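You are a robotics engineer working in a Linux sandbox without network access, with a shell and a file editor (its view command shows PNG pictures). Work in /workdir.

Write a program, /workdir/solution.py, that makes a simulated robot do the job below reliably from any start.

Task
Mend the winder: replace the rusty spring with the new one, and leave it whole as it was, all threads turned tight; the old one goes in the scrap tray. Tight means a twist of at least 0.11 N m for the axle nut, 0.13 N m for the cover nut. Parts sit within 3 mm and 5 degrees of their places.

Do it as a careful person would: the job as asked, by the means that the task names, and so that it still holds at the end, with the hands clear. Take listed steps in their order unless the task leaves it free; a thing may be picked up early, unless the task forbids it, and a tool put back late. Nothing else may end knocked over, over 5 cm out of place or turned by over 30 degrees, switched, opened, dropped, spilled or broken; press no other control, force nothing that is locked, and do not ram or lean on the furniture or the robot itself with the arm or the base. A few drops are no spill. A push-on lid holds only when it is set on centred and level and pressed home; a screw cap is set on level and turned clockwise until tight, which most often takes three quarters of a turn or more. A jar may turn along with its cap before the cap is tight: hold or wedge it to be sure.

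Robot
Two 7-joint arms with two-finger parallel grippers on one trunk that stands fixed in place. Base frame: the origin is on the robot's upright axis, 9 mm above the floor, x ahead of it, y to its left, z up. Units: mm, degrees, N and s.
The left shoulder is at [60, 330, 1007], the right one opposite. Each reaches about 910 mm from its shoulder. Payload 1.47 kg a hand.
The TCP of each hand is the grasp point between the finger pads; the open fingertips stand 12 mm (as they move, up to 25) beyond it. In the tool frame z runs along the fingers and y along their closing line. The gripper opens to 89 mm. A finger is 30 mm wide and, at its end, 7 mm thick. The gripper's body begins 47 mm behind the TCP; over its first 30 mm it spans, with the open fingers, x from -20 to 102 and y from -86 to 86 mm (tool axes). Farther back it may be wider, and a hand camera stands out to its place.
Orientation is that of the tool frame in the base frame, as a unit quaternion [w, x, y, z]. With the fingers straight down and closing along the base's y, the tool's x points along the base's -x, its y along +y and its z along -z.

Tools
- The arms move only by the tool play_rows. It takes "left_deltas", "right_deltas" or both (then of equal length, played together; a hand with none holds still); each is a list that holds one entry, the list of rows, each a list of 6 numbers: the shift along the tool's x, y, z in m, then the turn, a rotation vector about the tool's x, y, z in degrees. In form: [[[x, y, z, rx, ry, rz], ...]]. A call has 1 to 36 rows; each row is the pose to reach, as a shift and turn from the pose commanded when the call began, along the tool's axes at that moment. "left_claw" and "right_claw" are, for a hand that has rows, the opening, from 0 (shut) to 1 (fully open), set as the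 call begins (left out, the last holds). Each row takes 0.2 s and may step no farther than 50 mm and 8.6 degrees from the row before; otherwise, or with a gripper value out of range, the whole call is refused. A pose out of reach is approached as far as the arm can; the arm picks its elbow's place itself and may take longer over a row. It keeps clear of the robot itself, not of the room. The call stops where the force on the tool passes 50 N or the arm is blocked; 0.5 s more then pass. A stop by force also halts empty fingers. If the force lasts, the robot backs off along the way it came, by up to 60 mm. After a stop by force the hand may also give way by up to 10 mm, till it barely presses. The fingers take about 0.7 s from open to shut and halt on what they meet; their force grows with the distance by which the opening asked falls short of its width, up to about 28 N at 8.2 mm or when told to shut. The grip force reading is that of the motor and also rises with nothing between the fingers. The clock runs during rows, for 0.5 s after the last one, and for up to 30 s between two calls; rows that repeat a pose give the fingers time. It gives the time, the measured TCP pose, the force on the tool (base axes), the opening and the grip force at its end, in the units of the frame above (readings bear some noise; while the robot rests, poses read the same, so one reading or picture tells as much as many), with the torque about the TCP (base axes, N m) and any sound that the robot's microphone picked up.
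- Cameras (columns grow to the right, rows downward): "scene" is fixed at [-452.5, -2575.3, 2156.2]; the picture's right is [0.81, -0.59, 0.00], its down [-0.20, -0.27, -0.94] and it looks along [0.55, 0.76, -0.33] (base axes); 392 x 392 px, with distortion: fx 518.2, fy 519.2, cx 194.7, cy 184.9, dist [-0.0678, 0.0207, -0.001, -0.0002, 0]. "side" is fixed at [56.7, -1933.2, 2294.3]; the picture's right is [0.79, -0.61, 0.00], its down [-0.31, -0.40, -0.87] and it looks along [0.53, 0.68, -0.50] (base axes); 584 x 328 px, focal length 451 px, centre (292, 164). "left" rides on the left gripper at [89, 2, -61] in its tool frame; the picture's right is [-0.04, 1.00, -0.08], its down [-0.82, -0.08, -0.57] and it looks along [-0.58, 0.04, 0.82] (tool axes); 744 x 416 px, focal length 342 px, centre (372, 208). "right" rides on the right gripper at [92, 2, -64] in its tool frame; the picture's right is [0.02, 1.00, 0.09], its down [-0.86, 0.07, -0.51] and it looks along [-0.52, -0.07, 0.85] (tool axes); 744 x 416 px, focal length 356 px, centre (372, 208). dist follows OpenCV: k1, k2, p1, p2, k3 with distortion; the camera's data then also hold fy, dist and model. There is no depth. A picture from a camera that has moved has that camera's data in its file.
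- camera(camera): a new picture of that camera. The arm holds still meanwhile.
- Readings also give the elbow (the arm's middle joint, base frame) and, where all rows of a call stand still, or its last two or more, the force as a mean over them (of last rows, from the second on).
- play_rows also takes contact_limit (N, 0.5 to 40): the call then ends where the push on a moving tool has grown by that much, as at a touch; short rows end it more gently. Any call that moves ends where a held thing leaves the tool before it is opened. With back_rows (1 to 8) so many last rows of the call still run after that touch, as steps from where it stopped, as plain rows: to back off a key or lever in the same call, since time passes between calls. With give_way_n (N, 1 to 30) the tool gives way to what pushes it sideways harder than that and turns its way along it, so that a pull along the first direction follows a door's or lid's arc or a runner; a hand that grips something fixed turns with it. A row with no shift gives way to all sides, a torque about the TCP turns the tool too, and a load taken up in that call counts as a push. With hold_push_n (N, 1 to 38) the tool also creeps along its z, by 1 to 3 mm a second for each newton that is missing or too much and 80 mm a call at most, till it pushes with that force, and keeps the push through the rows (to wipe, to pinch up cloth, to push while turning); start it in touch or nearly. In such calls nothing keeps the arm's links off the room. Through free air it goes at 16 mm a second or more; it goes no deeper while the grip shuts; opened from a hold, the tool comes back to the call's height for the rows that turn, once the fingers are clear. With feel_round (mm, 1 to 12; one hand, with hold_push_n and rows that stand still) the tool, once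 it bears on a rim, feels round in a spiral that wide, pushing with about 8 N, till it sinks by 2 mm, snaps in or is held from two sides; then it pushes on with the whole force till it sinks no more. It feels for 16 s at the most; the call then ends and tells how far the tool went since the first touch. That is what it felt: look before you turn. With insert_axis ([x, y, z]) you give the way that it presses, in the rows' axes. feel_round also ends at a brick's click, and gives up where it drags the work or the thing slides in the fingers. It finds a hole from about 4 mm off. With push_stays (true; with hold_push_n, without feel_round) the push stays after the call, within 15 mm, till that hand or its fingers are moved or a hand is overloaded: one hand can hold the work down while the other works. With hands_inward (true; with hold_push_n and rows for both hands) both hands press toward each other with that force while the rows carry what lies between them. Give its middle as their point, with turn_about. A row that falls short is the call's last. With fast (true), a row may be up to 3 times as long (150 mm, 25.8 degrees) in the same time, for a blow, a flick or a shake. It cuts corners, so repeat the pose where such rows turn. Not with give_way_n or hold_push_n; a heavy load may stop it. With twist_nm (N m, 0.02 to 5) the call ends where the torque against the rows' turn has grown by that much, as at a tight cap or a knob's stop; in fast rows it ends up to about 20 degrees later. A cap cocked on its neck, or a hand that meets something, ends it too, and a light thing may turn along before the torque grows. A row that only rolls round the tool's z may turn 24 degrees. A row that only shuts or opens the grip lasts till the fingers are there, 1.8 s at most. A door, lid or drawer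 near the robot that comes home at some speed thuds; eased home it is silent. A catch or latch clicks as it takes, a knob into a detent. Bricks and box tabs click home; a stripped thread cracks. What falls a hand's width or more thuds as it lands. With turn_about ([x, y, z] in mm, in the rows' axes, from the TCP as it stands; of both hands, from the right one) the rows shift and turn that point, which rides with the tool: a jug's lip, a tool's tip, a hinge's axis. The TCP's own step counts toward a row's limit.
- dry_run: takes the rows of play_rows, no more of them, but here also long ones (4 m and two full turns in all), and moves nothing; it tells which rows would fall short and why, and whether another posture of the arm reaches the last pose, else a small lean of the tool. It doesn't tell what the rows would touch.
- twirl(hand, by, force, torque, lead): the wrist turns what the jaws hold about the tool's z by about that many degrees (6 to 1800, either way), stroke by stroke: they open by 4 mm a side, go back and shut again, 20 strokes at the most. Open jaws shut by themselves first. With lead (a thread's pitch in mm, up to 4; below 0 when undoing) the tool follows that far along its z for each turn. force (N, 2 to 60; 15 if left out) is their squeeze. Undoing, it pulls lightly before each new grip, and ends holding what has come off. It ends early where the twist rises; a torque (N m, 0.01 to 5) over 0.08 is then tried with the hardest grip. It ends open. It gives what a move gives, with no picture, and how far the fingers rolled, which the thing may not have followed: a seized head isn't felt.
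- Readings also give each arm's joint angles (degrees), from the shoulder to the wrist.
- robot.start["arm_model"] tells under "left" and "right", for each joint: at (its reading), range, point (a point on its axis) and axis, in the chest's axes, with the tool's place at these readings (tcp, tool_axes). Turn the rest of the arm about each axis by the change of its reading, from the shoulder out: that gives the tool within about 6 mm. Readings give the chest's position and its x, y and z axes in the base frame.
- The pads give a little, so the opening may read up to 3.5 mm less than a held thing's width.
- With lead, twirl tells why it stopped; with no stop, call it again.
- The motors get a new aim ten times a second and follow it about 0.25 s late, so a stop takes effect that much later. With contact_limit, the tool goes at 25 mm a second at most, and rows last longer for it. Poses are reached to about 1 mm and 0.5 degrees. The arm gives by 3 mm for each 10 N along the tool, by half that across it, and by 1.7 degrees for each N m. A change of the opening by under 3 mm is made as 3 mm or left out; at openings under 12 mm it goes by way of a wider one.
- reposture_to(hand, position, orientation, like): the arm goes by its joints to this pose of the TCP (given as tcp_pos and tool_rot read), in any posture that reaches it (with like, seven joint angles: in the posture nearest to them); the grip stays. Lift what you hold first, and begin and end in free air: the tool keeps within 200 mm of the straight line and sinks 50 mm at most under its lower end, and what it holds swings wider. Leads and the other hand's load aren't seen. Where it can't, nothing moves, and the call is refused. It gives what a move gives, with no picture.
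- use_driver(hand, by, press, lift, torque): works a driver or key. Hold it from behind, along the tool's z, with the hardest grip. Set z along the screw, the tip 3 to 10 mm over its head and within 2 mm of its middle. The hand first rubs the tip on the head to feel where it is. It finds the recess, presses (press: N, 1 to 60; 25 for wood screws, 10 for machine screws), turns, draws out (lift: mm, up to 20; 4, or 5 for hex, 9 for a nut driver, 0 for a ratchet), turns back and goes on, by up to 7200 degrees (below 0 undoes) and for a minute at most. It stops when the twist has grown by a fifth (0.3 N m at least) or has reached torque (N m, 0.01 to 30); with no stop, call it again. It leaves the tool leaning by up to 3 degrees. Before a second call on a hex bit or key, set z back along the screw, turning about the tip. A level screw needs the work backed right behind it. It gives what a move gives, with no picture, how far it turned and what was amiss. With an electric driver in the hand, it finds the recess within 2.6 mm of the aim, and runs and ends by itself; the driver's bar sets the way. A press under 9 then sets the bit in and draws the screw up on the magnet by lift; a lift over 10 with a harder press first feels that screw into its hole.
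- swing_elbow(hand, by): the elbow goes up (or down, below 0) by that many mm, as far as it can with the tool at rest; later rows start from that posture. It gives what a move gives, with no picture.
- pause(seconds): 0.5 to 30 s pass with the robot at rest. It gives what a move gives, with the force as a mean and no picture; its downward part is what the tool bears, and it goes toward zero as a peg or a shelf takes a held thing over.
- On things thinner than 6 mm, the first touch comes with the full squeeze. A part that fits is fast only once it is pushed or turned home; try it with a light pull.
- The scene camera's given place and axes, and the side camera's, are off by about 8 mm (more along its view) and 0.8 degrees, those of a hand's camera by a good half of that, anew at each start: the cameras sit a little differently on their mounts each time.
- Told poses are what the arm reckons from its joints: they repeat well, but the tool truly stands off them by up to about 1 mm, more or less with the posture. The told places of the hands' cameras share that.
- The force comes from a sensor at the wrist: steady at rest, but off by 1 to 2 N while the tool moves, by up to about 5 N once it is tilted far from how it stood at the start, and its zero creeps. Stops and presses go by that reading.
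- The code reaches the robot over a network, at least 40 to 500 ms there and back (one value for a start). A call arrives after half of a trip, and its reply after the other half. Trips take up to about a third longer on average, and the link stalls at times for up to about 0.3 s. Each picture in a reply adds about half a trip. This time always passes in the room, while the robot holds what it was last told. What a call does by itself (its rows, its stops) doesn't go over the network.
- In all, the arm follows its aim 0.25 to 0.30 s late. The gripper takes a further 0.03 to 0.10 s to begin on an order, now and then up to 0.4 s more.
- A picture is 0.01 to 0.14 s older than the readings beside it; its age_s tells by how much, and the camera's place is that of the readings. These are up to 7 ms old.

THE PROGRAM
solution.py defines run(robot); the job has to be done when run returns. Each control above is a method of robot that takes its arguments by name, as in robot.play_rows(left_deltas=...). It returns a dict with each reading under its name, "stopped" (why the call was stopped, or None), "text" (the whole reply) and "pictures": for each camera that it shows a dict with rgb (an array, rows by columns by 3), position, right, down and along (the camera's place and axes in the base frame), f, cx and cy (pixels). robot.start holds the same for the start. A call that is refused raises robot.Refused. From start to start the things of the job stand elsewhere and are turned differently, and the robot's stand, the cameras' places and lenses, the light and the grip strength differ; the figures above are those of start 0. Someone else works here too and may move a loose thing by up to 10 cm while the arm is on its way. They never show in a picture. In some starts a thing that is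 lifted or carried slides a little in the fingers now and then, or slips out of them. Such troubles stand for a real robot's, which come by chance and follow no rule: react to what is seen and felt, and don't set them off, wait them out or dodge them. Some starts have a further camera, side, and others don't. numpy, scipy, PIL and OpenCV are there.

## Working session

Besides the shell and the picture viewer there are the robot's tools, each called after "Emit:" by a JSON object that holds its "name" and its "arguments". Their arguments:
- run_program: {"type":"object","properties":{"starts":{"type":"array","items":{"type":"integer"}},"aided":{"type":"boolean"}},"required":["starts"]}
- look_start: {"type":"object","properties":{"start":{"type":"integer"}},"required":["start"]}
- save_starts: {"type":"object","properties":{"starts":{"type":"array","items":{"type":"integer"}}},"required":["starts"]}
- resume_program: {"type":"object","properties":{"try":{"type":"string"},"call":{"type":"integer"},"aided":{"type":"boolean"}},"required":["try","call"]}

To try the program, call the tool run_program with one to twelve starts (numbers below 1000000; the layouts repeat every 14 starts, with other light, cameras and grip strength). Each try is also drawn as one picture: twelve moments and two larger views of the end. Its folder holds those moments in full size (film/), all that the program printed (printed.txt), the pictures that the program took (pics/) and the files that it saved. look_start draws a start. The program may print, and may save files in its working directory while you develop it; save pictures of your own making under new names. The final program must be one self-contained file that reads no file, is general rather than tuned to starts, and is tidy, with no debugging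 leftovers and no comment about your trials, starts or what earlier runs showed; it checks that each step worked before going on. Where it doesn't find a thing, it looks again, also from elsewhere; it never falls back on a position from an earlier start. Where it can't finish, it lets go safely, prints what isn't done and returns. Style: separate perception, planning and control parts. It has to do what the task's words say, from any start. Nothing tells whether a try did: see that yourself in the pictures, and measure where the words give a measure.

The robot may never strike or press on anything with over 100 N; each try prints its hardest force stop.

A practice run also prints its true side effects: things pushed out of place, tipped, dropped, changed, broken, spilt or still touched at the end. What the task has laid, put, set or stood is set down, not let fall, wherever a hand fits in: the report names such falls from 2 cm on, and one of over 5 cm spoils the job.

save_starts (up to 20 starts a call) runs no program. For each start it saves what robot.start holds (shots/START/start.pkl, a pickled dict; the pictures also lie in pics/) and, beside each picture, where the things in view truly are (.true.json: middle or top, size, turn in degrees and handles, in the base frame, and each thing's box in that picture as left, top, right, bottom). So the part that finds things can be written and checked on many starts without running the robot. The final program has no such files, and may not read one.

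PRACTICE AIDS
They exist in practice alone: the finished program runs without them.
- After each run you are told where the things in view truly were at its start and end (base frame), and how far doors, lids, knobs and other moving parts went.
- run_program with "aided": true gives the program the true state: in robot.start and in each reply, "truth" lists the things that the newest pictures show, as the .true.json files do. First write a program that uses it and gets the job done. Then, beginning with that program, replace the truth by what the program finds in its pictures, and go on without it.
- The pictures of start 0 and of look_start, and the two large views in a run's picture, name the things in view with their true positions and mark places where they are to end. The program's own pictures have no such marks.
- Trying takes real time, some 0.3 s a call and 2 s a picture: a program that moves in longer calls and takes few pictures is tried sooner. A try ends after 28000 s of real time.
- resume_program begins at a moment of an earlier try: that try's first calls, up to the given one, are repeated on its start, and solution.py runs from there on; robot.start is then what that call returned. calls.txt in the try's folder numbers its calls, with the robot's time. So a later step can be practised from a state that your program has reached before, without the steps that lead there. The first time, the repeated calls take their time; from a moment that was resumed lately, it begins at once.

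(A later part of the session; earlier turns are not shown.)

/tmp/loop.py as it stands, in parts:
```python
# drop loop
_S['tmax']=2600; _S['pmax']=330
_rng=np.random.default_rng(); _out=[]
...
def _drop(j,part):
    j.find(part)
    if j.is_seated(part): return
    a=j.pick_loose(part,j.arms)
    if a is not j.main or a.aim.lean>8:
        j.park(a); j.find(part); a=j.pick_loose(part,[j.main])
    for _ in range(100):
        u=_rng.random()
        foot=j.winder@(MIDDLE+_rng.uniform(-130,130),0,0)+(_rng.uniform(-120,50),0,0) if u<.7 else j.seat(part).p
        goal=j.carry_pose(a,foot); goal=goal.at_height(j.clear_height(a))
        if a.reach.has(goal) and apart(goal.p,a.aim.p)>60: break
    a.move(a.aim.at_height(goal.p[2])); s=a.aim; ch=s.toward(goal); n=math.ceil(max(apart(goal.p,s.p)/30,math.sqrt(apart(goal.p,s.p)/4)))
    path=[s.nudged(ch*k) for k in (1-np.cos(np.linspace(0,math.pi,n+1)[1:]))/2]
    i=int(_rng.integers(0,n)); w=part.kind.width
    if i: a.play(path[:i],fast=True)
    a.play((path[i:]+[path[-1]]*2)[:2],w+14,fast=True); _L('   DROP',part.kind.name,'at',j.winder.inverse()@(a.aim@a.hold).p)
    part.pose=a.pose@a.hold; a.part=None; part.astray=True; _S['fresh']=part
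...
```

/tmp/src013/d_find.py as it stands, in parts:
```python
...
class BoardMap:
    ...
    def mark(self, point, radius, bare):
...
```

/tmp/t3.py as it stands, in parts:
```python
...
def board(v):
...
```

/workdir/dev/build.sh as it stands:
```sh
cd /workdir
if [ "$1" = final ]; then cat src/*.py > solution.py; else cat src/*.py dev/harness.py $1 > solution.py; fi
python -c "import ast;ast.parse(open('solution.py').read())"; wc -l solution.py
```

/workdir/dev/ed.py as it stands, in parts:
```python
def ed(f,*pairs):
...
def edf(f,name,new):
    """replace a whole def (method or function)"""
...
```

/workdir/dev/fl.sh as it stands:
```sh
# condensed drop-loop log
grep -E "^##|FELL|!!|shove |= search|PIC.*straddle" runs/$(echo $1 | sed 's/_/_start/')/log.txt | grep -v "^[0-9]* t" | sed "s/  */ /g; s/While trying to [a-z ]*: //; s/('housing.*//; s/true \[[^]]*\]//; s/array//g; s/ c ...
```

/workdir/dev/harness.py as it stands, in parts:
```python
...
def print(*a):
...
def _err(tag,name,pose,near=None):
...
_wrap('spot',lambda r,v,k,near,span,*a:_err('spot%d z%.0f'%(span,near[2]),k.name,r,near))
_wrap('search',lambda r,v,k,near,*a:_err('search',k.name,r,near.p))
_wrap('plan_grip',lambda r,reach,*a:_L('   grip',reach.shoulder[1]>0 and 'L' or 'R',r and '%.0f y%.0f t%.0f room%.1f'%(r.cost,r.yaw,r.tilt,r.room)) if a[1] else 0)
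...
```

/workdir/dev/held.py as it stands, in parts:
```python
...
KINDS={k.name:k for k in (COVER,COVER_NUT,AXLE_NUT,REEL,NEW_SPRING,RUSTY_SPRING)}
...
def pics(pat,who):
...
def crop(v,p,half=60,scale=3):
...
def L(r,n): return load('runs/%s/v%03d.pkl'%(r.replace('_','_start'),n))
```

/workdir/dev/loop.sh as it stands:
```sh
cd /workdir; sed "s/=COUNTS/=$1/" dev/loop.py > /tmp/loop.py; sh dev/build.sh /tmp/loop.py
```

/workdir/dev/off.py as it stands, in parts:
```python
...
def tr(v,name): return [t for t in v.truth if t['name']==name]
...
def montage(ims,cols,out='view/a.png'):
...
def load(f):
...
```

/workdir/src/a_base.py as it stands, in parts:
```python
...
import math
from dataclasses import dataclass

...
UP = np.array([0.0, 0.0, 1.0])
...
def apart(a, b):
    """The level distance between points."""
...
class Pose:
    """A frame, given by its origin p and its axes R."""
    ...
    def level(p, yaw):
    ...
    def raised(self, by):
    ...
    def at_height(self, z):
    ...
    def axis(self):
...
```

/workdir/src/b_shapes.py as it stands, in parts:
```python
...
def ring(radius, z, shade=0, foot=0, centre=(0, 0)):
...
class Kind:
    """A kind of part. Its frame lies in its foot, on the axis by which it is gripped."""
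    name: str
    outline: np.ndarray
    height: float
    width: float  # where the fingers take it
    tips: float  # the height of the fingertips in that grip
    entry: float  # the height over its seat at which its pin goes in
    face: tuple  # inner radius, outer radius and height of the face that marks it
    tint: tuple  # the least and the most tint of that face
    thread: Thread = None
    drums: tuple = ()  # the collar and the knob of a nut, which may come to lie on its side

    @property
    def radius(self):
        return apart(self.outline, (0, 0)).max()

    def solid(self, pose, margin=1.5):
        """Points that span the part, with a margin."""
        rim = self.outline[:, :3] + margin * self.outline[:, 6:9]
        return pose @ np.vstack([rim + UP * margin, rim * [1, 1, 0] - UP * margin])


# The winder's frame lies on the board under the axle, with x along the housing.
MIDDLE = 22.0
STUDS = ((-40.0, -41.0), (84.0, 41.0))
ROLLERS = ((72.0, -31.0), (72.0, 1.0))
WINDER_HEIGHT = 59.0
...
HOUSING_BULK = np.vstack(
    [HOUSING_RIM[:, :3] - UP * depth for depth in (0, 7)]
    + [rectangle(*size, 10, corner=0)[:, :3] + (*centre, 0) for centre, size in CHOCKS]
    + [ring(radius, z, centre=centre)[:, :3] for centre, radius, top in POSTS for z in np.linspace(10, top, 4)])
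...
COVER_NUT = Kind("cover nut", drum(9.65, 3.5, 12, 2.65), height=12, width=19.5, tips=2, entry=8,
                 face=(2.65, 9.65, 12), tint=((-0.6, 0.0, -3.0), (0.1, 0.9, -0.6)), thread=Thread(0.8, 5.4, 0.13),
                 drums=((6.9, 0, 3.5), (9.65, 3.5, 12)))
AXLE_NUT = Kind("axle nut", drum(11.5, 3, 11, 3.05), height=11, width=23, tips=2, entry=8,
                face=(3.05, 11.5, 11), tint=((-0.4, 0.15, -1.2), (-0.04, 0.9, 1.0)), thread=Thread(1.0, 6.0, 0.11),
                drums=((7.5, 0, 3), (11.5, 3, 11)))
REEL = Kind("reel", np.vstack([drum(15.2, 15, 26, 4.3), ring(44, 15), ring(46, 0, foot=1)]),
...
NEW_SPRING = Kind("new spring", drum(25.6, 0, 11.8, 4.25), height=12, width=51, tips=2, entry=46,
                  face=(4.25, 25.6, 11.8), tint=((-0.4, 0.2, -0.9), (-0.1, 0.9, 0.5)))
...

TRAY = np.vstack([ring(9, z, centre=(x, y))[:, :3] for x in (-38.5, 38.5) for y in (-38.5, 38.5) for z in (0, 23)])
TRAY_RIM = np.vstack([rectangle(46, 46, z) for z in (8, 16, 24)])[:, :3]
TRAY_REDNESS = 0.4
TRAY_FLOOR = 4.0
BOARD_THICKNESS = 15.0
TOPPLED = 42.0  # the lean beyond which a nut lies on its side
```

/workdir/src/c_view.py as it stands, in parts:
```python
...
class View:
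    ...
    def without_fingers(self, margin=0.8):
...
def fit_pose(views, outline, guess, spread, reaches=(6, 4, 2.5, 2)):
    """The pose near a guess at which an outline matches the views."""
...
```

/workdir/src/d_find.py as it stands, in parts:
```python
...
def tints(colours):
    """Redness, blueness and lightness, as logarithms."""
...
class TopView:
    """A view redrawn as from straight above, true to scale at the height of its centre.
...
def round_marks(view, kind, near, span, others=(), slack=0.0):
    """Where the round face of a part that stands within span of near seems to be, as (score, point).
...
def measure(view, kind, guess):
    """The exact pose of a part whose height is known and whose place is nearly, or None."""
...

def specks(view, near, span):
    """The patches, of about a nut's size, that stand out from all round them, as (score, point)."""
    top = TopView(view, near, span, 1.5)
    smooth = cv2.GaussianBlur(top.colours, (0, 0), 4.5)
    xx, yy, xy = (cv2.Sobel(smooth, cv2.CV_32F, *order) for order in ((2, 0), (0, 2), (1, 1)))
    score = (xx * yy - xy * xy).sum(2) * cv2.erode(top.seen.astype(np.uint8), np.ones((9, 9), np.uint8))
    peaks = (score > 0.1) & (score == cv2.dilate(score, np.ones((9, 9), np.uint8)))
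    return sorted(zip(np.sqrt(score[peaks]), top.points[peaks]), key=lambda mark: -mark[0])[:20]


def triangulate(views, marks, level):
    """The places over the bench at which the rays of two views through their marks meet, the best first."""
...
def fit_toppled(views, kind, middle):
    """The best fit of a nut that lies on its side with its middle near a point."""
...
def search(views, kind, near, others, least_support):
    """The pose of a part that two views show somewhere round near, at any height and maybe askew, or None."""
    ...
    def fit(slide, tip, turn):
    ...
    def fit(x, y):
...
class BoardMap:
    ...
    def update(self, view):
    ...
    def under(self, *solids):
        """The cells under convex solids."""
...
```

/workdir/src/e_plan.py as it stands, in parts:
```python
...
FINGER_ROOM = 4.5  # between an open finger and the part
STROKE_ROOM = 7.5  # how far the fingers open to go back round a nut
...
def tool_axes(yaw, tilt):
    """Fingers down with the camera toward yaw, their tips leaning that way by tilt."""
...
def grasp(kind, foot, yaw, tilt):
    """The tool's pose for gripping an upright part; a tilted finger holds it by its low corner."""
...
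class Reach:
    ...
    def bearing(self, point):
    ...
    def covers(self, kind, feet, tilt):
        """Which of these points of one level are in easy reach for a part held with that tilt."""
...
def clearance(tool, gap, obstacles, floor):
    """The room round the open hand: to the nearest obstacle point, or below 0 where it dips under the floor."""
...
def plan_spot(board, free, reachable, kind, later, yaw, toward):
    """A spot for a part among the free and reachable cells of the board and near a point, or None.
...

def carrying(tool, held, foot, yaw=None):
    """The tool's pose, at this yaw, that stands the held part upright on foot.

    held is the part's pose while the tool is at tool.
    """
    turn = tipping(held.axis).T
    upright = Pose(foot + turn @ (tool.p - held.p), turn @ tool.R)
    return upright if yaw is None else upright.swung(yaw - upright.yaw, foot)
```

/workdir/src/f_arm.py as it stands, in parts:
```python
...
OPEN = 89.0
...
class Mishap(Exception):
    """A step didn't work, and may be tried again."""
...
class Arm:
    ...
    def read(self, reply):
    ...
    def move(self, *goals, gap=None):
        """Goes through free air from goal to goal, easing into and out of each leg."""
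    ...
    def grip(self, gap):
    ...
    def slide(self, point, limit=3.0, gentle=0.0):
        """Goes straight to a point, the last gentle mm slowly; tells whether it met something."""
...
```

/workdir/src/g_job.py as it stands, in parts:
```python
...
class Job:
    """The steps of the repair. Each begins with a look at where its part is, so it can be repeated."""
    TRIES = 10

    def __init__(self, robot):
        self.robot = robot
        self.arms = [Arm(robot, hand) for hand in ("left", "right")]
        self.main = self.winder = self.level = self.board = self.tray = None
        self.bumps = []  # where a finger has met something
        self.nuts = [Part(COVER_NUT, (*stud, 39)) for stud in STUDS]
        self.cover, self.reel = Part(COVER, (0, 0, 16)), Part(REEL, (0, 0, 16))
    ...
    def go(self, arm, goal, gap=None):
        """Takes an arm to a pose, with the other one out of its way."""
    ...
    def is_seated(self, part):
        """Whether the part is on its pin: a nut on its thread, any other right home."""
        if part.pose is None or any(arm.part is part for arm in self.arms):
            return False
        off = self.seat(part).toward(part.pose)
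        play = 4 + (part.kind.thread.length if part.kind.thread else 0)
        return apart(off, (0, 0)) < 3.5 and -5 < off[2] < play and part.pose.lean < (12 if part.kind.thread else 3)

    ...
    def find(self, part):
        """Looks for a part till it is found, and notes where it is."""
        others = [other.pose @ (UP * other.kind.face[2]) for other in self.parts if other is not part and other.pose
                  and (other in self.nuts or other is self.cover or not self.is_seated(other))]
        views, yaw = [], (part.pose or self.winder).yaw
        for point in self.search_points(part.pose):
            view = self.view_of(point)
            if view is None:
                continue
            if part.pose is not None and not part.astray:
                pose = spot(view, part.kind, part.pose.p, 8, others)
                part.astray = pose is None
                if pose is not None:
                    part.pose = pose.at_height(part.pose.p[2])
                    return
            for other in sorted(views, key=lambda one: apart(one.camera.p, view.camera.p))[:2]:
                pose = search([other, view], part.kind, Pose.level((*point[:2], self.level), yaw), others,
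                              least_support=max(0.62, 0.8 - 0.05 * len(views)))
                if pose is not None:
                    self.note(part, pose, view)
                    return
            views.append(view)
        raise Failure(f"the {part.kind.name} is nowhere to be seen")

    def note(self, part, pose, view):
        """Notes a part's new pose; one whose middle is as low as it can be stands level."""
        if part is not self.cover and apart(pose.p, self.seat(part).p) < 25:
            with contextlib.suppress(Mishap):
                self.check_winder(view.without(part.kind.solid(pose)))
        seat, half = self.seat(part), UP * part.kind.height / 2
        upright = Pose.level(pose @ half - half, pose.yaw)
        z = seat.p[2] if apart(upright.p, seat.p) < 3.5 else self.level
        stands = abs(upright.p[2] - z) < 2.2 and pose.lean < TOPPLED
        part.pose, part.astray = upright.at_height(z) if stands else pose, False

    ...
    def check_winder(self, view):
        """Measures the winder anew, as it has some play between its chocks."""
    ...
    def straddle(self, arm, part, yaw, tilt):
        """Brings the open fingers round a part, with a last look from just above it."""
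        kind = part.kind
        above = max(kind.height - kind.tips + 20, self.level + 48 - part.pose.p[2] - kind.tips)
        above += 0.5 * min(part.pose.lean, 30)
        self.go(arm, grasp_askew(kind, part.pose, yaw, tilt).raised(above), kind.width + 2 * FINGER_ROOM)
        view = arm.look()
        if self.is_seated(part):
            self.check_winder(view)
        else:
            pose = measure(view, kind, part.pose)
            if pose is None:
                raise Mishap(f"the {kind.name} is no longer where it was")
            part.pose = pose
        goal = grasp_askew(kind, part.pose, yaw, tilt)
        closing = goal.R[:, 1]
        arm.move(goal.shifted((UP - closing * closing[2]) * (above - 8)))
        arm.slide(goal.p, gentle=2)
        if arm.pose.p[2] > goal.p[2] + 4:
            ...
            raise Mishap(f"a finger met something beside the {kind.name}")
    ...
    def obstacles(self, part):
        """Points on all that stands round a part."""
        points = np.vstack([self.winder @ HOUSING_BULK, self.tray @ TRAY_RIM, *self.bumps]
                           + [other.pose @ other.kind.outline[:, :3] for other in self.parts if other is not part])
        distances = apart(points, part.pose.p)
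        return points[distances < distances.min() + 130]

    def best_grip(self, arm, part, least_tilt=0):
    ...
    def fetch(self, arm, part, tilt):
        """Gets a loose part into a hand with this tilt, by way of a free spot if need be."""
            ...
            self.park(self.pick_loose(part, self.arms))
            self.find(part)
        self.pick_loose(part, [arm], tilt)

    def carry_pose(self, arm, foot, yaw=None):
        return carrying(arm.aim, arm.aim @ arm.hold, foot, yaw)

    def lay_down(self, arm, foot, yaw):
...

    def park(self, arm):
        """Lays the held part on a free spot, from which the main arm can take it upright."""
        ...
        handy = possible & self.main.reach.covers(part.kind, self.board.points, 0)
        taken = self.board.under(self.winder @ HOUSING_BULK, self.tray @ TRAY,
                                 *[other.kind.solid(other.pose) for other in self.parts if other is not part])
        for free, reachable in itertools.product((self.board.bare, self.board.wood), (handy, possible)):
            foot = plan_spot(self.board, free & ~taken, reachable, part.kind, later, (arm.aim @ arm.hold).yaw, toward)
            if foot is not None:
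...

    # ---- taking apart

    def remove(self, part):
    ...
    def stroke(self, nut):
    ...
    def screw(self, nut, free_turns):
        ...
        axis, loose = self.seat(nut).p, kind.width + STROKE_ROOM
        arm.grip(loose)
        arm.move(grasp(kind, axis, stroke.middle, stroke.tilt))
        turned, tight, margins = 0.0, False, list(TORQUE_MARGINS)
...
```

```bash
cd /workdir && cat > /tmp/e.py <<'E'
exec(open('/workdir/dev/ed.py').read())
ed('src/a_base.py','from dataclasses import dataclass','from dataclasses import dataclass, replace')
ed('src/b_shapes.py','drums=((7.5, 0, 3)','drums=((8.2, 0, 3)',
'''on its side
''','''on its side
    on_head: bool = False
''',
'''rim * [1, 1, 0] - UP * margin])
''','''rim * [1, 1, 0] - UP * margin])

    def stood_on_head(self):
        (collar, _, neck), (knob, _, top), bore = *self.drums, self.face[0]
        outline = np.vstack([ring(bore, top, -1), ring(collar, top), ring(knob, top - neck), ring(knob, 0, foot=1)])
        return replace(self, outline=outline, face=(bore, knob, top - neck), drums=(), on_head=True)
''',
'''
TRAY = np''','''
OVERTURNED = {nut: nut.stood_on_head() for nut in (COVER_NUT, AXLE_NUT)}
OVERTURNED.update({overturned: nut for nut, overturned in OVERTURNED.items()})
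TOPPLED = 42.0  # the lean beyond which a nut lies on its side

TRAY = np''','BOARD_THICKNESS = 15.0\nTOPPLED = 42.0  # the lean beyond which a nut lies on its side\n','BOARD_THICKNESS = 15.0\n')
edf('src/d_find.py','specks','''
def specks(view, near, span):
    """The patches, of about a nut's size, that are bluer than all round them, as (score, point)."""
    top = TopView(view, near, span, 1.5)
    blueness = cv2.GaussianBlur(top.tints[..., 1] - top.tints[..., 0], (0, 0), 4)
    xx, yy, xy = (cv2.Sobel(blueness, -1, *order) for order in ((2, 0), (0, 2), (1, 1)))
    window = np.ones((9, 9), np.uint8)
    score = -(xx + yy + np.hypot(xx - yy, 2 * xy)) * cv2.erode(top.seen.astype(np.uint8), window)
    peaks = (score > 0.01) & (score == cv2.dilate(score, window))
    return sorted(zip(score[peaks], top.points[peaks]), key=lambda mark: -mark[0])[:20]
''')
ed('src/d_find.py','def specks(','''def is_overturned(view, kind, guess):
    """Whether a close view shows a nut the other way up than its kind says."""
    view = view.without_fingers()

    def support(side):
        starts = [Pose(point - guess.axis * side.face[2], guess.R) for _, point in round_marks(view, side, guess.p, 10)]
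        return max(fit_pose([view], side.outline, start, (2, 2, 2, 3, 3, 0)).support for start in [guess, *starts])

    return kind in OVERTURNED and support(OVERTURNED[kind]) > max(0.6, support(kind) + 0.05)


def specks(''')
E
python /tmp/e.py; cat > /tmp/t.py <<'E'
exec(open('dev/held.py').read())
from multiprocessing import Pool
def f(fn):
    d=pickle.load(open(fn,'rb'))
    if 'straddle<pick' not in d['who'] or 'nut' not in d['step']: return
    v=load(fn); kind=COVER_NUT if 'cover' in d['step'] else AXLE_NUT
    ts=tr(v,kind.name)
    if not ts: return
    t=min(ts,key=lambda t:apart(t['centre'],v.tool.p))
    if 5<t['tilt']<175 or apart(t['centre'],v.tool.p)>25: return
    guess=Pose(np.array(t['centre'])-UP*(kind.height/2+1+(3 if t['tilt']>90 else 0))); view=v.without_fingers()
    def support(side):
        starts = [Pose(point - guess.axis * side.face[2], guess.R) for _, point in round_marks(view, side, guess.p, 10)]
        return max(fit_pose([view], side.outline, start, (2, 2, 2, 3, 3, 0)).support for start in [guess, *starts])
    return kind.name,t['tilt']>90,support(kind),support(OVERTURNED[kind]),v.name
R=[r for r in Pool(8).map(f,sorted(glob.glob('runs/0*/v*.pkl'))[-4000:]) if r]
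for k in ('cover nut','axle nut'):
    for fl in (False,True):
        r=sorted([x for x in R if x[0]==k and x[1]==fl],key=lambda x:(x[2]-x[3])*(-1 if fl else 1))
        print(k,fl,len(r),[('%.2f/%.2f'%x[2:4],x[4][-12:]) for x in r[:4]],'median %.2f'%np.median([x[2]-x[3] for x in r]))
E
python /tmp/t.py; nproc
```

```text
2Traceback (most recent call last):
  File "/tmp/e.py", line 3, in <module>
    ed('src/b_shapes.py','drums=((7.5, 0, 3)','drums=((8.2, 0, 3)',
    ~~^^^^^^^^^^^^^^^^^^^^^^^^^^^^^^^^^^^^^^^^^^^^^^^^^^^^^^^^^^^^^
    '''on its side
    ^^^^^^^^^^^^^^
    ...<16 lines>...
    
    
    TRAY = np''','BOARD_THICKNESS = 15.0\nTOPPLED = 42.0  # the lean beyond which a nut lies on its side\n','BOARD_THICKNESS = 15.0\n')
    ^^^^^^^^^^^^^^^^^^^^^^^^^^^^^^^^^^^^^^^^^^^^^^^^^^^^^^^^^^^^^^^^^^^^^^^^^^^^^^^^^^^^^^^^^^^^^^^^^^^^^^^^^^^^^^^^^^^^^^^^^^^^^^^^^^^
  File "<string>", line 4, in ed
AssertionError: ('/workdir/src/b_shapes.py', 2, 'on its side\n')
multiprocessing.pool.RemoteTraceback: 
"""
Traceback (most recent call last):
  File "/tmp/t.py", line 15, in f
    return kind.name,t['tilt']>90,support(kind),support(OVERTURNED[kind]),v.name
                                                        ^^^^^^^^^^
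NameError: name 'OVERTURNED' is not defined
"""

The above exception was the direct cause of the following exception:

Traceback (most recent call last):
  File "/tmp/t.py", line 16, in <module>
    R=[r for r in Pool(8).map(f,sorted(glob.glob('runs/0*/v*.pkl'))[-4000:]) if r]
                  ~~~~~~~~~~~^^^^^^^^^^^^^^^^^^^^^^^^^^^^^^^^^^^^^^^^^^^^^^^
NameError: name 'OVERTURNED' is not defined
```

```bash
cd /workdir && sed -i "2d; s/^'''on its side$/'''lie on its side/; s/^''','''on its side$/''','''lie on its side/" /tmp/e.py && python /tmp/e.py && sed -i 's/Pool(8)/Pool(2)/' /tmp/t.py && python /tmp/t.py 2>&1 | tail -5
```

```text
cover nut False 74 [('0.67/0.49', '_start3/v032'), ('0.85/0.59', '_start1/v051'), ('0.83/0.56', '_start1/v047'), ('0.83/0.56', '_start1/v060')] median 0.38
cover nut True 4 [('0.70/0.85', 'start21/v042'), ('0.72/0.88', 'start21/v039'), ('0.71/0.91', 'start21/v020'), ('0.69/0.90', 'start21/v030')] median -0.18
axle nut False 44 [('1.00/0.67', '_start3/v069'), ('0.80/0.43', 'start11/v062'), ('0.81/0.43', 'start11/v065'), ('0.83/0.44', 'start11/v077')] median 0.45
axle nut True 17 [('0.75/0.69', '_start3/v092'), ('0.76/0.73', '_start3/v101'), ('0.79/0.78', '_start3/v089'), ('0.67/0.67', '_start3/v098')] median -0.05
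```

```bash
cd /workdir && cat > /tmp/e.py <<'E'
exec(open('/workdir/dev/ed.py').read())
edf('src/d_find.py','is_overturned','''
def is_overturned(view, kind, guess):
    """Whether a close view shows a nut the other way up than its kind says."""
    view = view.without_fingers()

    def support(side):
        starts = [Pose(point - guess.axis * side.face[2], guess.R) for _, point in round_marks(view, side, guess.p, 10)]
        fits = [fit_pose([view], side.outline, start, (2, 2, 2, 3, 3, 0)) for start in [guess, *starts]]
        return max(fit.support for fit in fits) + 0.12 * side.on_head  # the collar's edge is faint

    return kind in OVERTURNED and support(OVERTURNED[kind]) > max(0.65, support(kind))
''')
ed('src/e_plan.py','''def carrying(''','''def plan_tumble(board, free, reach, obstacles, kind, hold):
    """The tool's pose that lays a held nut on its side at the near edge of the board, or None."""
    reachable = reach.covers(kind, board.points, 0)
    for aside in range(0, 500, 30):
        toward = reach.shoulder - (0, math.copysign(aside, reach.shoulder[1]), 0)
        foot = plan_spot(board, free, reachable, NEW_SPRING, [], 0, toward)
        if foot is not None:
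            axes = tool_axes(reach.bearing(foot), 78)
            tool = Pose(foot + UP * 17 - axes @ (hold @ (UP * kind.height / 2)), axes)
            if clearance(tool, OPEN, obstacles, 0) > 5:
                return tool
    return None


def carrying(''')
ed('src/g_job.py','''            for other in sorted(views, key=lambda one: apart(one.camera.p, view.camera.p))[:2]:
                pose = search([other, view], part.kind, Pose.level((*point[:2], self.level), yaw), others,
                              least_support=max(0.62, 0.8 - 0.05 * len(views)))
                if pose is not None:
''','''            views.sort(key=lambda one: apart(one.camera.p, view.camera.p))
            for other, kind in itertools.product(views[:2], kinds):
                pose = search([other, view], kind, Pose.level((*point[:2], self.level), yaw), others,
                              least_support=max(0.62, 0.8 - 0.05 * len(views)))
                if pose is not None:
                    part.kind = kind
''','''        views, yaw = [], (part.pose or self.winder).yaw
''','''        kinds = [part.kind, OVERTURNED[part.kind]] if part.kind in OVERTURNED else [part.kind]
        views, yaw = [], (part.pose or self.winder).yaw
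''',
'if part.pose is None or any(arm.part is part','if part.pose is None or part.kind.on_head or any(arm.part is part',
'''        seat, half = self.seat(part), UP * part.kind.height / 2
''','''        sunk = self.level - part.kind.solid(pose, 0)[:, 2].min()
        pose = pose.raised(sunk if 0 < sunk < 8 else 0)
        seat, half = self.seat(part), UP * part.kind.height / 2
''',
'''            self.check_winder(view)
        else:
            pose = measure(''','''            self.check_winder(view)
        elif is_overturned(view, kind, part.pose):
            part.kind = OVERTURNED[kind]
            raise Mishap(f"the {kind.name} lies the other way up")
        else:
            pose = measure(''',
'''        taken = self.board.under(self.winder @ HOUSING_BULK, self.tray @ TRAY,
                                 *[other.kind.solid(other.pose) for other in self.parts if other is not part])
        for free, reachable in itertools.product((self.board.bare, self.board.wood), (handy, possible)):
            foot = plan_spot(self.board, free & ~taken, reachable,''','''        for free, reachable in itertools.product(self.free_cells(part), (handy, possible)):
            foot = plan_spot(self.board, free, reachable,''',
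'''    def park(self''','''    def free_cells(self, part):
        """Maps of where the board is free for a part: as last seen, and as far as all else is known."""
        taken = self.board.under(self.winder @ HOUSING_BULK, self.tray @ TRAY,
                                 *[other.kind.solid(other.pose) for other in self.parts if other is not part])
        return self.board.bare & ~taken, self.board.wood & ~taken

    def park(self''',
'''    # ---- taking apart
''','''    def tumble(self, nut):
        """Takes a nut that stands on its head and lays it on its side, from where it can be tipped upright."""
        arm = self.main
        self.fetch(arm, nut, 0)
        goal = plan_tumble(self.board, self.free_cells(nut)[1], arm.reach, self.obstacles(nut), nut.kind, arm.hold)
        if goal is None:
            raise Mishap(f"there is no room to turn the {nut.kind.name} over")
        upright = Pose(goal.p, tool_axes(goal.yaw, 0)).at_height(self.level + 110)
        self.go(arm, upright)
        arm.move(goal.at_height(upright.p[2]))
        arm.slide(goal.raised(-4).p, gentle=8)
        nut.kind, nut.pose, arm.part = OVERTURNED[nut.kind], arm.pose @ arm.hold, None
        arm.grip(nut.kind.width + 2 * FINGER_ROOM)
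        arm.move(goal.at_height(upright.p[2]), upright)

    # ---- taking apart
''',
'''        self.find(part)
        if not self.is_seated(part):
            self.fetch(self.main''','''        self.find(part)
        if part.kind.on_head:
            self.tumble(part)
            raise Mishap(f"the {part.kind.name} stood on its head")
        if not self.is_seated(part):
            self.fetch(self.main''',
'''        points = np.vstack([self.winder @ HOUSING_BULK, self.tray @ TRAY_RIM, *self.bumps]
                           + [other.pose @ other.kind.outline[:, :3] for other in self.parts if other is not part])
        distances = apart(points, part.pose.p)
        return points[distances < distances.min() + 130]
''','''        return np.vstack([self.winder @ HOUSING_BULK, self.tray @ TRAY_RIM, *self.bumps]
                         + [other.pose @ other.kind.outline[:, :3] for other in self.parts if other is not part])
''',
'''        arm.grip(loose)
        arm.move(grasp(kind, axis, stroke.middle''','''        arm.grip(loose + STROKE_ROOM)
        arm.move(grasp(kind, axis, stroke.middle''',
'TRIES = 10','TRIES = 12')
ed('dev/loop.py','''    if j.is_seated(part): return
''','''    if j.is_seated(part): j.remove(part); j.find(part)
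    if part.kind.on_head: j.tumble(part); raise Mishap('tumbled')
''',"_S['tmax']=2600; _S['pmax']=330","_S['tmax']=2000; _S['pmax']=260")
ed('dev/harness.py',"_err('search',k.name,r,near.p)","_err('search'+'^'*k.on_head,k.name,r,near.p)")
E
python /tmp/e.py; sh dev/build.sh final; python dev/lint.py;  sh dev/loop.sh "[10,0,0,10,0,0,0]"; cat > /tmp/t.py <<'E'
exec(open('dev/held.py').read())
for r,ns,k in (('018_4',range(22,28),'axle nut'),('021_6',range(37,42),'axle nut')):
    vs=[L(r,n).without_fingers() for n in ns]; kind=KINDS[k]
    t=sorted(tr(vs[0],k),key=lambda t:-t['tilt'])[0]; lev=vs[0].d['winder'][0][2]
    for V in zip(vs,vs[1:]):
        near=np.array([*t['centre'][:2],lev])
        tri=[(i,p) for i,p in enumerate(triangulate(V,[specks(v,near+UP*10,190) for v in V],lev)) if apart(p,near)<9]
        s=fit_toppled(V,kind,tri[0][1] if tri else np.array(t['centre'])); s2=fit_toppled(V,kind,np.array(t['centre']))
        print(r,[(i,(p-t['centre']).round().tolist()) for i,p in tri],*[('%.2f'%s.support,(s.pose@(0,0,5.5)-t['centre']).round().tolist(),s.pose.axis.round(1).tolist()) for s in (s,s2)])
E
python /tmp/t.py
```

```text
1800 solution.py
unused run
1950 solution.py
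018_4 [(15, [-6.0, -5.0, -23.0]), (16, [-2.0, -4.0, 4.0])] ('0.56', [-7.0, -5.0, -34.0], [-0.8, -0.0, 0.5]) ('0.73', [-0.0, -1.0, 1.0], [0.6, 0.7, 0.4])
018_4 [] ('0.73', [-0.0, -1.0, -1.0], [0.6, 0.7, 0.4]) ('0.73', [-0.0, -1.0, -1.0], [0.6, 0.7, 0.4])
018_4 [] ('0.67', [0.0, -1.0, -0.0], [0.5, 0.7, 0.4]) ('0.67', [0.0, -1.0, -0.0], [0.5, 0.7, 0.4])
018_4 [(11, [-5.0, -3.0, -9.0])] ('0.55', [-1.0, -5.0, -6.0], [-0.0, -1.0, 0.1]) ('0.72', [0.0, -1.0, 1.0], [0.6, 0.7, 0.4])
018_4 [(8, [-3.0, -4.0, 1.0])] ('0.58', [-3.0, -4.0, 1.0], [-0.9, -0.0, 0.5]) ('0.67', [0.0, -1.0, 0.0], [0.6, 0.7, 0.4])
021_6 [(2, [0.0, 3.0, 6.0])] ('0.76', [3.0, 2.0, -2.0], [-0.8, -0.6, -0.0]) ('0.84', [0.0, 1.0, -4.0], [0.8, 0.6, 0.0])
021_6 [(0, [1.0, 3.0, 7.0])] ('0.60', [2.0, 2.0, -2.0], [-0.8, -0.6, 0.0]) ('0.70', [0.0, 1.0, -3.0], [0.8, 0.6, -0.0])
021_6 [(0, [0.0, 2.0, 7.0])] ('0.62', [3.0, 3.0, -2.0], [-0.8, -0.6, -0.0]) ('0.69', [1.0, 1.0, -3.0], [0.8, 0.5, 0.0])
021_6 [(1, [1.0, 3.0, 4.0])] ('0.72', [3.0, 3.0, -2.0], [-0.8, -0.6, -0.0]) ('0.83', [0.0, 1.0, -2.0], [0.8, 0.6, 0.0])
```

Emit:
{"name": "run_program", "arguments": {"starts": [0,1,4,9,11,21], "aided": true}}

```text
start 0: the program ran to its end; ended at 740 s after 427 calls; force stops 0; side effects: none; picture: runs/022_start0/film.png
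truly, at the start (base frame, mm): new spring middle [815.0, -34.0, 742.0], turned -58.0 degrees; winder cover middle [734.0, 125.0, 773.0], turned -88.0 degrees; cover nut middle [691.0, 186.0, 781.0], turned -88.0 degrees; cover nut middle [776.0, 64.0, 781.0], turned 180.0 degrees; winder scrap top [733.0, -119.0, 740.0], turned 111.0 degrees; winder work board middle [694.0, 124.0, 733.0], turned -88.0 degrees; winder housing middle [734.0, 125.0, 761.0], turned -88.0 degrees; scrap tray middle [733.0, -119.0, 748.0], turned 111.0 degrees
truly, at the end (base frame, mm): new spring middle [815.0, -34.0, 742.0], turned -58.0 degrees; strap reel middle [734.0, 148.0, 765.0], turned -87.0 degrees; guide roller middle [706.0, 75.0, 752.0], turned -88.0 degrees; guide roller middle [738.0, 76.0, 752.0], turned -89.0 degrees; winder cover middle [734.0, 303.0, 757.0], turned -88.0 degrees; axle nut middle [695.0, 108.0, 745.0], turned -158.0 degrees; cover nut middle [670.0, -8.0, 742.0], turned 164.0 degrees; winder scrap top [733.0, -119.0, 740.0], turned 111.0 degrees; winder housing middle [734.0, 126.0, 761.0], turned -88.0 degrees; winder work board middle [694.0, 124.0, 733.0], turned -88.0 degrees; scrap tray middle [733.0, -119.0, 748.0], turned 111.0 degrees; shutter winder leaflet middle [1007.0, 113.0, 853.0], turned -89.0 degrees
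|cove 0 90 180 FAIL(v55) |axle 0 FAIL(v99)

start 1: the program ran to its end; ended at 338 s after 198 calls; force stops 0; side effects: none; picture: runs/022_start1/film.png
truly, at the start (base frame, mm): new spring middle [654.0, -69.0, 758.0], turned -44.0 degrees; winder cover middle [730.0, 93.0, 789.0], turned -88.0 degrees; cover nut middle [687.0, 154.0, 797.0], turned -88.0 degrees; cover nut middle [773.0, 33.0, 797.0], turned -88.0 degrees; winder scrap top [719.0, -176.0, 756.0], turned -83.0 degrees; scrap tray middle [719.0, -176.0, 764.0], turned -83.0 degrees; winder work board middle [690.0, 92.0, 749.0], turned -88.0 degrees; winder housing middle [730.0, 93.0, 777.0], turned -88.0 degrees
truly, at the end (base frame, mm): new spring middle [654.0, -69.0, 758.0], turned -44.0 degrees; winder cover middle [730.0, 93.0, 789.0], turned -88.0 degrees; cover nut middle [572.0, 329.0, 761.0], turned 92.0 degrees; winder scrap top [719.0, -176.0, 756.0], turned -83.0 degrees; winder housing middle [730.0, 93.0, 777.0], turned -88.0 degrees; winder work board middle [690.0, 92.0, 749.0], turned -88.0 degrees; scrap tray middle [719.0, -176.0, 764.0], turned -83.0 degrees; shutter winder leaflet middle [1001.0, 84.0, 869.0], turned -84.0 degrees
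|cove 180 FAIL(v38)
 ~~~~~^^^^^^^^^^^
  File "solution.py", line 1214, in attempt
    raise Failure(f"could not {name}")
<run_path>.Failure: could not take off cover nut

start 4: the program ran to its end; ended at 534 s after 335 calls; force stops 0; side effects: none; picture: runs/022_start4/film.png
truly, at the start (base frame, mm): new spring middle [821.0, -20.0, 747.0], turned -89.0 degrees; winder cover middle [720.0, 97.0, 779.0], turned -90.0 degrees; cover nut middle [679.0, 159.0, 786.0], turned -90.0 degrees; cover nut middle [761.0, 35.0, 788.0], turned -132.0 degrees; winder scrap top [692.0, -150.0, 745.0], turned -98.0 degrees; scrap tray middle [692.0, -150.0, 753.0], turned -98.0 degrees; winder work board middle [680.0, 97.0, 738.0], turned -90.0 degrees
truly, at the end (base frame, mm): new spring middle [821.0, -20.0, 747.0], turned -89.0 degrees; winder cover middle [721.0, 96.0, 779.0], turned -90.0 degrees; cover nut middle [568.0, 328.0, 750.0], turned -90.0 degrees; cover nut middle [761.0, 34.0, 788.0], turned -132.0 degrees; winder scrap top [692.0, -150.0, 745.0], turned -98.0 degrees; winder housing middle [721.0, 96.0, 766.0], turned -90.0 degrees; winder work board middle [680.0, 97.0, 738.0], turned -90.0 degrees; shutter winder leaflet middle [968.0, 132.0, 859.0], turned -93.0 degrees; scrap tray middle [692.0, -150.0, 753.0], turned -98.0 degrees
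|cove 0 0 42 90 0 0 180 FAIL(v75)
 ~~~~~^^^^^^^^^^^
  File "solution.py", line 1214, in attempt
    raise Failure(f"could not {name}")
<run_path>.Failure: could not take off cover nut

start 9: the program ran to its end; ended at 1026 s after 595 calls; force stops 0; side effects: none; picture: runs/022_start9/film.png
truly, at the start (base frame, mm): new spring middle [624.0, 75.0, 752.0], turned -121.0 degrees; winder cover middle [745.0, 123.0, 784.0], turned -83.0 degrees; cover nut middle [697.0, 180.0, 792.0], turned 61.0 degrees; cover nut middle [793.0, 66.0, 791.0], turned 52.0 degrees; winder scrap top [744.0, -140.0, 750.0], turned 168.0 degrees; winder work board middle [705.0, 118.0, 743.0], turned -83.0 degrees; winder housing middle [745.0, 123.0, 771.0], turned -83.0 degrees
truly, at the end (base frame, mm): new spring middle [624.0, 74.0, 752.0], turned -121.0 degrees; strap reel middle [743.0, 145.0, 775.0], turned -85.0 degrees; winder cover middle [716.0, 300.0, 767.0], turned -90.0 degrees; axle nut middle [645.0, 252.0, 751.0], turned 118.0 degrees; cover nut middle [578.0, 273.0, 752.0], turned -146.0 degrees; winder scrap top [744.0, -141.0, 750.0], turned 168.0 degrees; winder work board middle [706.0, 118.0, 743.0], turned -83.0 degrees; winder housing middle [746.0, 123.0, 771.0], turned -83.0 degrees; scrap tray middle [744.0, -141.0, 758.0], turned 168.0 degrees; shutter winder leaflet middle [1028.0, 114.0, 864.0], turned -78.0 degrees
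|cove 0 90 0 0 0 0 0 0 0 180 |axle 0 180 0 0 180 FAIL(v108)

start 11: the program ran to its end; ended at 464 s after 284 calls; force stops 0; side effects: none; picture: runs/022_start11/film.png
truly, at the start (base frame, mm): new spring middle [694.0, -20.0, 758.0], turned 87.0 degrees; winder cover middle [723.0, 113.0, 789.0], turned -88.0 degrees; cover nut middle [680.0, 173.0, 797.0], turned -88.0 degrees; cover nut middle [766.0, 53.0, 798.0], turned 100.0 degrees; winder scrap top [732.0, -128.0, 756.0], turned 104.0 degrees; scrap tray middle [732.0, -128.0, 764.0], turned 104.0 degrees; winder work board middle [683.0, 112.0, 749.0], turned -88.0 degrees; winder housing middle [723.0, 113.0, 777.0], turned -88.0 degrees
truly, at the end (base frame, mm): new spring middle [694.0, -20.0, 758.0], turned 87.0 degrees; winder cover middle [724.0, 113.0, 789.0], turned -88.0 degrees; cover nut middle [627.0, 235.0, 758.0], turned -144.0 degrees; winder scrap top [732.0, -129.0, 756.0], turned 104.0 degrees; winder housing middle [723.0, 113.0, 777.0], turned -88.0 degrees; winder work board middle [683.0, 112.0, 749.0], turned -88.0 degrees; scrap tray middle [732.0, -129.0, 764.0], turned 104.0 degrees; shutter winder leaflet middle [1027.0, 84.0, 870.0], turned -104.0 degrees
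|cove 0 90 0 0 0 0 0 0 0 0
 ~~~~~^^^^^^^^^^^
  File "solution.py", line 1214, in attempt
    raise Failure(f"could not {name}")
<run_path>.Failure: could not take off cover nut

start 21: the program ran to its end; ended at 957 s after 542 calls; force stops 0; side effects: none; picture: runs/022_start21/film.png
truly, at the start (base frame, mm): new spring middle [725.0, -86.0, 748.0], turned 164.0 degrees; winder cover middle [708.0, 66.0, 779.0], turned -83.0 degrees; cover nut middle [660.0, 122.0, 788.0], turned -34.0 degrees; cover nut middle [756.0, 9.0, 787.0], turned -83.0 degrees; winder scrap top [752.0, -179.0, 746.0], turned 12.0 degrees; scrap tray middle [752.0, -179.0, 754.0], turned 12.0 degrees; winder work board middle [669.0, 61.0, 739.0], turned -83.0 degrees; winder housing middle [708.0, 66.0, 767.0], turned -83.0 degrees
truly, at the end (base frame, mm): new spring middle [726.0, -87.0, 748.0], turned 164.0 degrees; strap reel middle [706.0, 87.0, 771.0], turned -83.0 degrees; guide roller middle [685.0, 12.0, 758.0], turned -85.0 degrees; winder cover middle [721.0, 246.0, 763.0], turned -84.0 degrees; axle nut middle [585.0, 147.0, 747.0], turned -152.0 degrees; cover nut middle [654.0, 146.0, 748.0], turned 91.0 degrees; cover nut middle [643.0, -53.0, 748.0], turned 69.0 degrees; winder scrap top [752.0, -179.0, 746.0], turned 12.0 degrees; winder work board middle [669.0, 61.0, 739.0], turned -83.0 degrees; winder housing middle [709.0, 66.0, 767.0], turned -83.0 degrees; scrap tray middle [752.0, -179.0, 754.0], turned 12.0 degrees
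|cove 90 0 0 0 0 0 90 0 0 180 |axle 180 0 0 0 0 0 0 0 0 0
```

```bash
cd /workdir; for s in 0 1 4 9 11 21; do echo "== $s"; grep '!!' runs/022_start$s/log.txt | sed 's/.*: //' | cut -c1-90| sort | uniq -c; done; n=$(grep -m1 -n "<tumble" runs/022_start1/log.txt | head -1); grep -E "tumble|free_hand|!!" runs/022_start1/log.txt | head -12 | sed 's/  */ /g' | cut -c1-260
```

```text
== 0
      1 !! FAILURE could not drop axle nut
      1 !! FAILURE could not drop cover nut
      1 !! The winder is mended and the rusty spring is in the scrap tray.
      5 a finger met something beside the axle nut.
      4 the axle nut is no longer where it was.
      3 the axle nut lies the other way up.
     12 the cover nut is no longer where it was.
      1 the cover nut lay on its side.
== 1
      1 !! FAILURE could not drop cover nut
      2 a finger met something beside the cover nut.
     19 a move fell short.
      2 the fingers had no room round the cover nut.
      1 tumbled.
== 4
      1 !! FAILURE could not drop cover nut
      1 a finger met something beside the cover nut.
     22 a move fell short.
      2 the cover nut lay on its side.
      1 the cover nut lies the other way up.
      3 the fingers had no room round the cover nut.
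      1 tumbled.
== 9
      1 !! FAILURE could not drop axle nut
      1 !! The winder is mended and the rusty spring is in the scrap tray.
      1 a finger met something beside the axle nut.
     12 a move fell short.
      1 the axle nut lies the other way up.
      1 the cover nut is no longer where it was.
      1 the cover nut lay on its side.
      1 the cover nut lies the other way up.
      1 the fingers had no room round the axle nut.
      2 the fingers had no room round the cover nut.
      1 tumbled.
== 11
     12 a move fell short.
      1 the cover nut is no longer where it was.
      3 the cover nut lay on its side.
      1 tumbled.
== 21
      1 !! The winder is mended and the rusty spring is in the scrap tray.
      1 the axle nut lay on its side.
      1 the axle nut lies the other way up.
      3 the cover nut lay on its side.
      1 tumbled.
!! While trying to drop cover nut: a finger met something beside the cover nut.
81 t150 L grip<free_hand<_mend [695.3 192.5 803.1] y-77.9 l45.0 g38.1 F [-0.1 0.7 1.2] Tz0.06 J [-29, 50, 39, 94, 26, 38, -101] 
82 t153 L slide<free_hand<_mend [694.8 192.1 845.1] y-78.0 l45.1 g38.1 F [-0.3 0.1 0.2] Tz0.03 J [-30, 46, 40, 95, 26, 41, -99] 
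!! While trying to drop cover nut: the fingers had no room round the cover nut.
!! While trying to drop cover nut: a finger met something beside the cover nut.
100 t183 L grip<free_hand<_mend [703.7 197.9 797.6] y-78.1 l45.1 g38.1 F [-0. 0.9 0.9] Tz0.01 J [-28, 52, 37, 91, 26, 40, -102] 
101 t186 L slide<free_hand<_mend [704. 197.6 843.8] y-77.9 l45.1 g38.1 F [-0.3 -0.1 0.4] Tz0.03 J [-29, 47, 38, 92, 26, 43, -99] 
!! While trying to drop cover nut: the fingers had no room round the cover nut.
122 t225 L move<go<tumble [552.1 331.4 861. ] y0.1 l0.3 g19.5 F [-0.3 -0.4 -0.1] Tz0.00 J [5, 12, -6, 121, 1, 47, -1] 
123 t228 L move<tumble<_drop [552.9 330.2 861.6] y1.1 l77.8 g19.5 F [ 0.2 -1. -1.5] Tz0.14 J [-5, 42, 5, 151, -1, -90, -3] 
124 t233 L slide<tumble<_drop [552.8 330.5 771.3] y0.8 l77.8 g19.5 F [ 0.4 -0.7 -0.8] Tz0.13 J [-35, 71, 31, 140, -14, -95, -36] STOP 24 : the force on the tool changed by as much as was asked; the comma 
125 t234 L grip<tumble<_drop [552.8 330.5 771.2] y1.1 l77.8 g28.5 F [ 0.3 -0.8 -1.1] Tz0.15 J [-35, 71, 31, 140, -14, -95, -36] 
```

```bash
cd /workdir && f(){ awk -v a=$2 -v b=$3 '$1>=a && $1<=b && $2 ~ /^t[0-9]/' runs/$1/log.txt | sed 's/  */ /g; s/F \[[^]]*\] Tz[^ ]*//' | cut -c1-150; }; f 022_start1 126 131; for s in 21 9 11; do n=$(grep -m1 "grip<tumble" runs/022_start$s/log.txt | cut -d' ' -f1); echo; f 022_start$s $((n-2)) $((n+3)); done
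```

```text
126 t239 L move<tumble<_drop [552.3 329.5 861.8] y-0.3 l0.5 g28.5  J [-37, 61, 73, 84, 121, -78, -141] 
127 t241 L move<go<view_of [526.7 340.6 903.2] y0.2 l19.8 g88.7  J [-60, 42, 86, 114, 118, -56, -128] 
129 t242 L move<go<view_of [525.8 408.3 904.2] y8.0 l20.1 g88.7  J [-67, 42, 85, 113, 118, -56, -129] 
131 t246 L move<go<shove [562.3 369. 875.3] y-39.0 l10.3 g0.0  J [-49, 87, 105, 92, 93, -95, -176] left hand out of reach, approached as far as the ar

391 t703 L move<tumble<_drop [506.8 319.8 849.2] y0.1 l77.6 g23.6  J [-116, -78, 124, 158, 13, -93, 66] 
392 t708 L slide<tumble<_drop [507.8 318.1 761.4] y0.1 l78.0 g23.6  J [-118, -92, 137, 147, 29, -91, 68] STOP 24 : the force on the tool changed by as
393 t710 L grip<tumble<_drop [507.8 318.1 761.4] y0.1 l77.9 g32.8  J [-118, -92, 137, 147, 29, -91, 68] 
394 t713 L move<tumble<_drop [507.1 319.4 851.7] y-1.6 l0.3 g32.8  J [-132, -65, 96, 100, -114, -80, 130] 
395 t715 L move<go<view_of [502.2 325.8 896.2] y-1.3 l19.9 g88.8  J [-116, -53, 84, 123, -106, -65, 116] 

443 t798 L move<tumble<_drop [544.7 367.6 857.4] y3.3 l78.2 g24.0  J [3, 44, -8, 151, 1, -92, 5] 
444 t804 L slide<tumble<_drop [544.7 368.5 766.5] y3.3 l78.1 g23.6  J [35, 76, -35, 140, 17, -95, 42] STOP 24 : the force on the tool changed by as mu
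445 t806 L grip<tumble<_drop [544.7 368.5 766.5] y3.3 l78.2 g31.6  J [35, 76, -35, 140, 17, -95, 42] 
446 t810 L move<tumble<_drop [545.7 368.2 857.2] y4.6 l0.2 g31.6  J [32, 59, -71, 85, -123, -77, 141] 
447 t812 L move<go<view_of [536.4 359.2 898.6] y4.9 l20.1 g88.8  J [52, 41, -82, 112, -119, -54, 130] 

137 t246 L move<tumble<_drop [542.7 363.9 863. ] y4.7 l78.1 g18.5  J [2, 42, -6, 152, 0, -92, 4] 
138 t252 L slide<tumble<_drop [543. 364.6 771.9] y4.7 l78.1 g18.5  J [36, 75, -35, 141, 17, -95, 43] STOP 24 : the force on the tool changed by as muc
139 t253 L grip<tumble<_drop [543. 364.6 771.9] y4.7 l78.1 g28.9  J [36, 75, -35, 141, 17, -95, 43] 
140 t257 L move<tumble<_drop [542.8 363.8 862. ] y4.2 l0.4 g28.9  J [34, 60, -74, 86, -122, -78, 140] 
141 t259 L move<go<view_of [511.7 351.2 907.1] y4.3 l20.0 g88.9  J [60, 40, -88, 118, -120, -54, 129] 
```

```bash
cd /workdir && sh dev/fl.sh 022_0 900 | grep -E "FELL cover nut 180|FELL axle" | cut -c1-800; cat > /tmp/t.py <<'E'
exec(open('dev/held.py').read())
import re
J=np.array([[int(x) for x in m.group(1).split(',')] for f in glob.glob('runs/01[48]_*/log.txt')+glob.glob('runs/021_*/log.txt') for l in open(f) if (m:=re.search(r' L .*J \[([^\]]*)\]',l))]); print(J.min(0),J.max(0))
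ims=[]
for v in pics('022_start0','straddle<pick'):
    n=int(v.name[-3:]); k='cover nut' if n<57 else 'axle nut'
    if 20<n<27 or 66<n<90:
        t=min(tr(v,k),key=lambda t:apart(t['centre'],v.tool.p)); ims.append(crop(v,t['centre'],70,1.8))
montage(ims[:10],5,'/tmp/m.png')
E
python /tmp/t.py
```

```text
## 5 drop cover nut call 107 ; FELL cover nut 180 [108.5 -68.3 -0. ] ;(none x1)  = search^ cover nut [669.3 37.3 735.6] y0.0 l0.0  y23 tilt 180 ERR [0.3 0.3 -0.4] ;113 PIC v022 str ;!! the cover nut is no longer where it was. ; = search^ cover nut [669.6 37.4 737. ] y0.0 l0.0  y23 tilt 180 ERR [0.6 0.4 1. ] ;121 PIC v025 str ;!! the cover nut is no longer where it was. ; = search^ cover nut [669.3 37.3 735.4] y0.0 l0.0  y23 tilt 180 ERR [0.3 0.3 -0.6] ;129 PIC v028 str ;!! the cover nut is no longer where it was. ; = search^ cover nut [669.1 37.2 734.9] y0.0 l0.0  y23 tilt 180 ERR [0.1 0.2 -1.1] ;137 PIC v031 str ;!! the cover nut is no longer where it was. ; = search^ cover nut [669.4 37.5 735.5] y0.0 l0.0  y23 tilt 180 ERR [0.4 0.5 -0.5] ;145 PIC v034 str ;!! the cover nut is no longer w
## 10 drop axle nut call 321 ; FELL axle nut 0 [38.4 -40. 3.3] ; = search axle nut [695.4 108. 740.9] y0.0 l0.0  y-158 tilt 0 ERR [0.4 0. 1.4] ; shove plan_freeing None ; shove plan_freeing None ;327 PIC v066 str ;!! a finger met something beside the axle nut. ; = search axle nut [695.1 108.2 740.2] y0.0 l0.0  y-158 tilt 0 ERR [0.1 0.2 0.7] ; shove plan_freeing None ; shove plan_freeing None ;337 PIC v069 str ;!! a finger met something beside the axle nut. ; = search axle nut [695.3 107.7 739.1] y0.0 l0.0  y-158 tilt 0 ERR [0.3 -0.3 -0.4] ; shove plan_freeing None ; shove plan_freeing None ;347 PIC v072 str ;!! a finger met something beside the axle nut. ; = search axle nut [695.6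 108. 740.8] y0.0 l0.0  y-158 tilt 0 ERR [0.6 0. 1.3] ; shove plan_freeing None ; shove plan_freeing None ;357 
[ -42   -4  -47   21  -84  -42 -132] [ 57  78  52 142  38  96 168]
```

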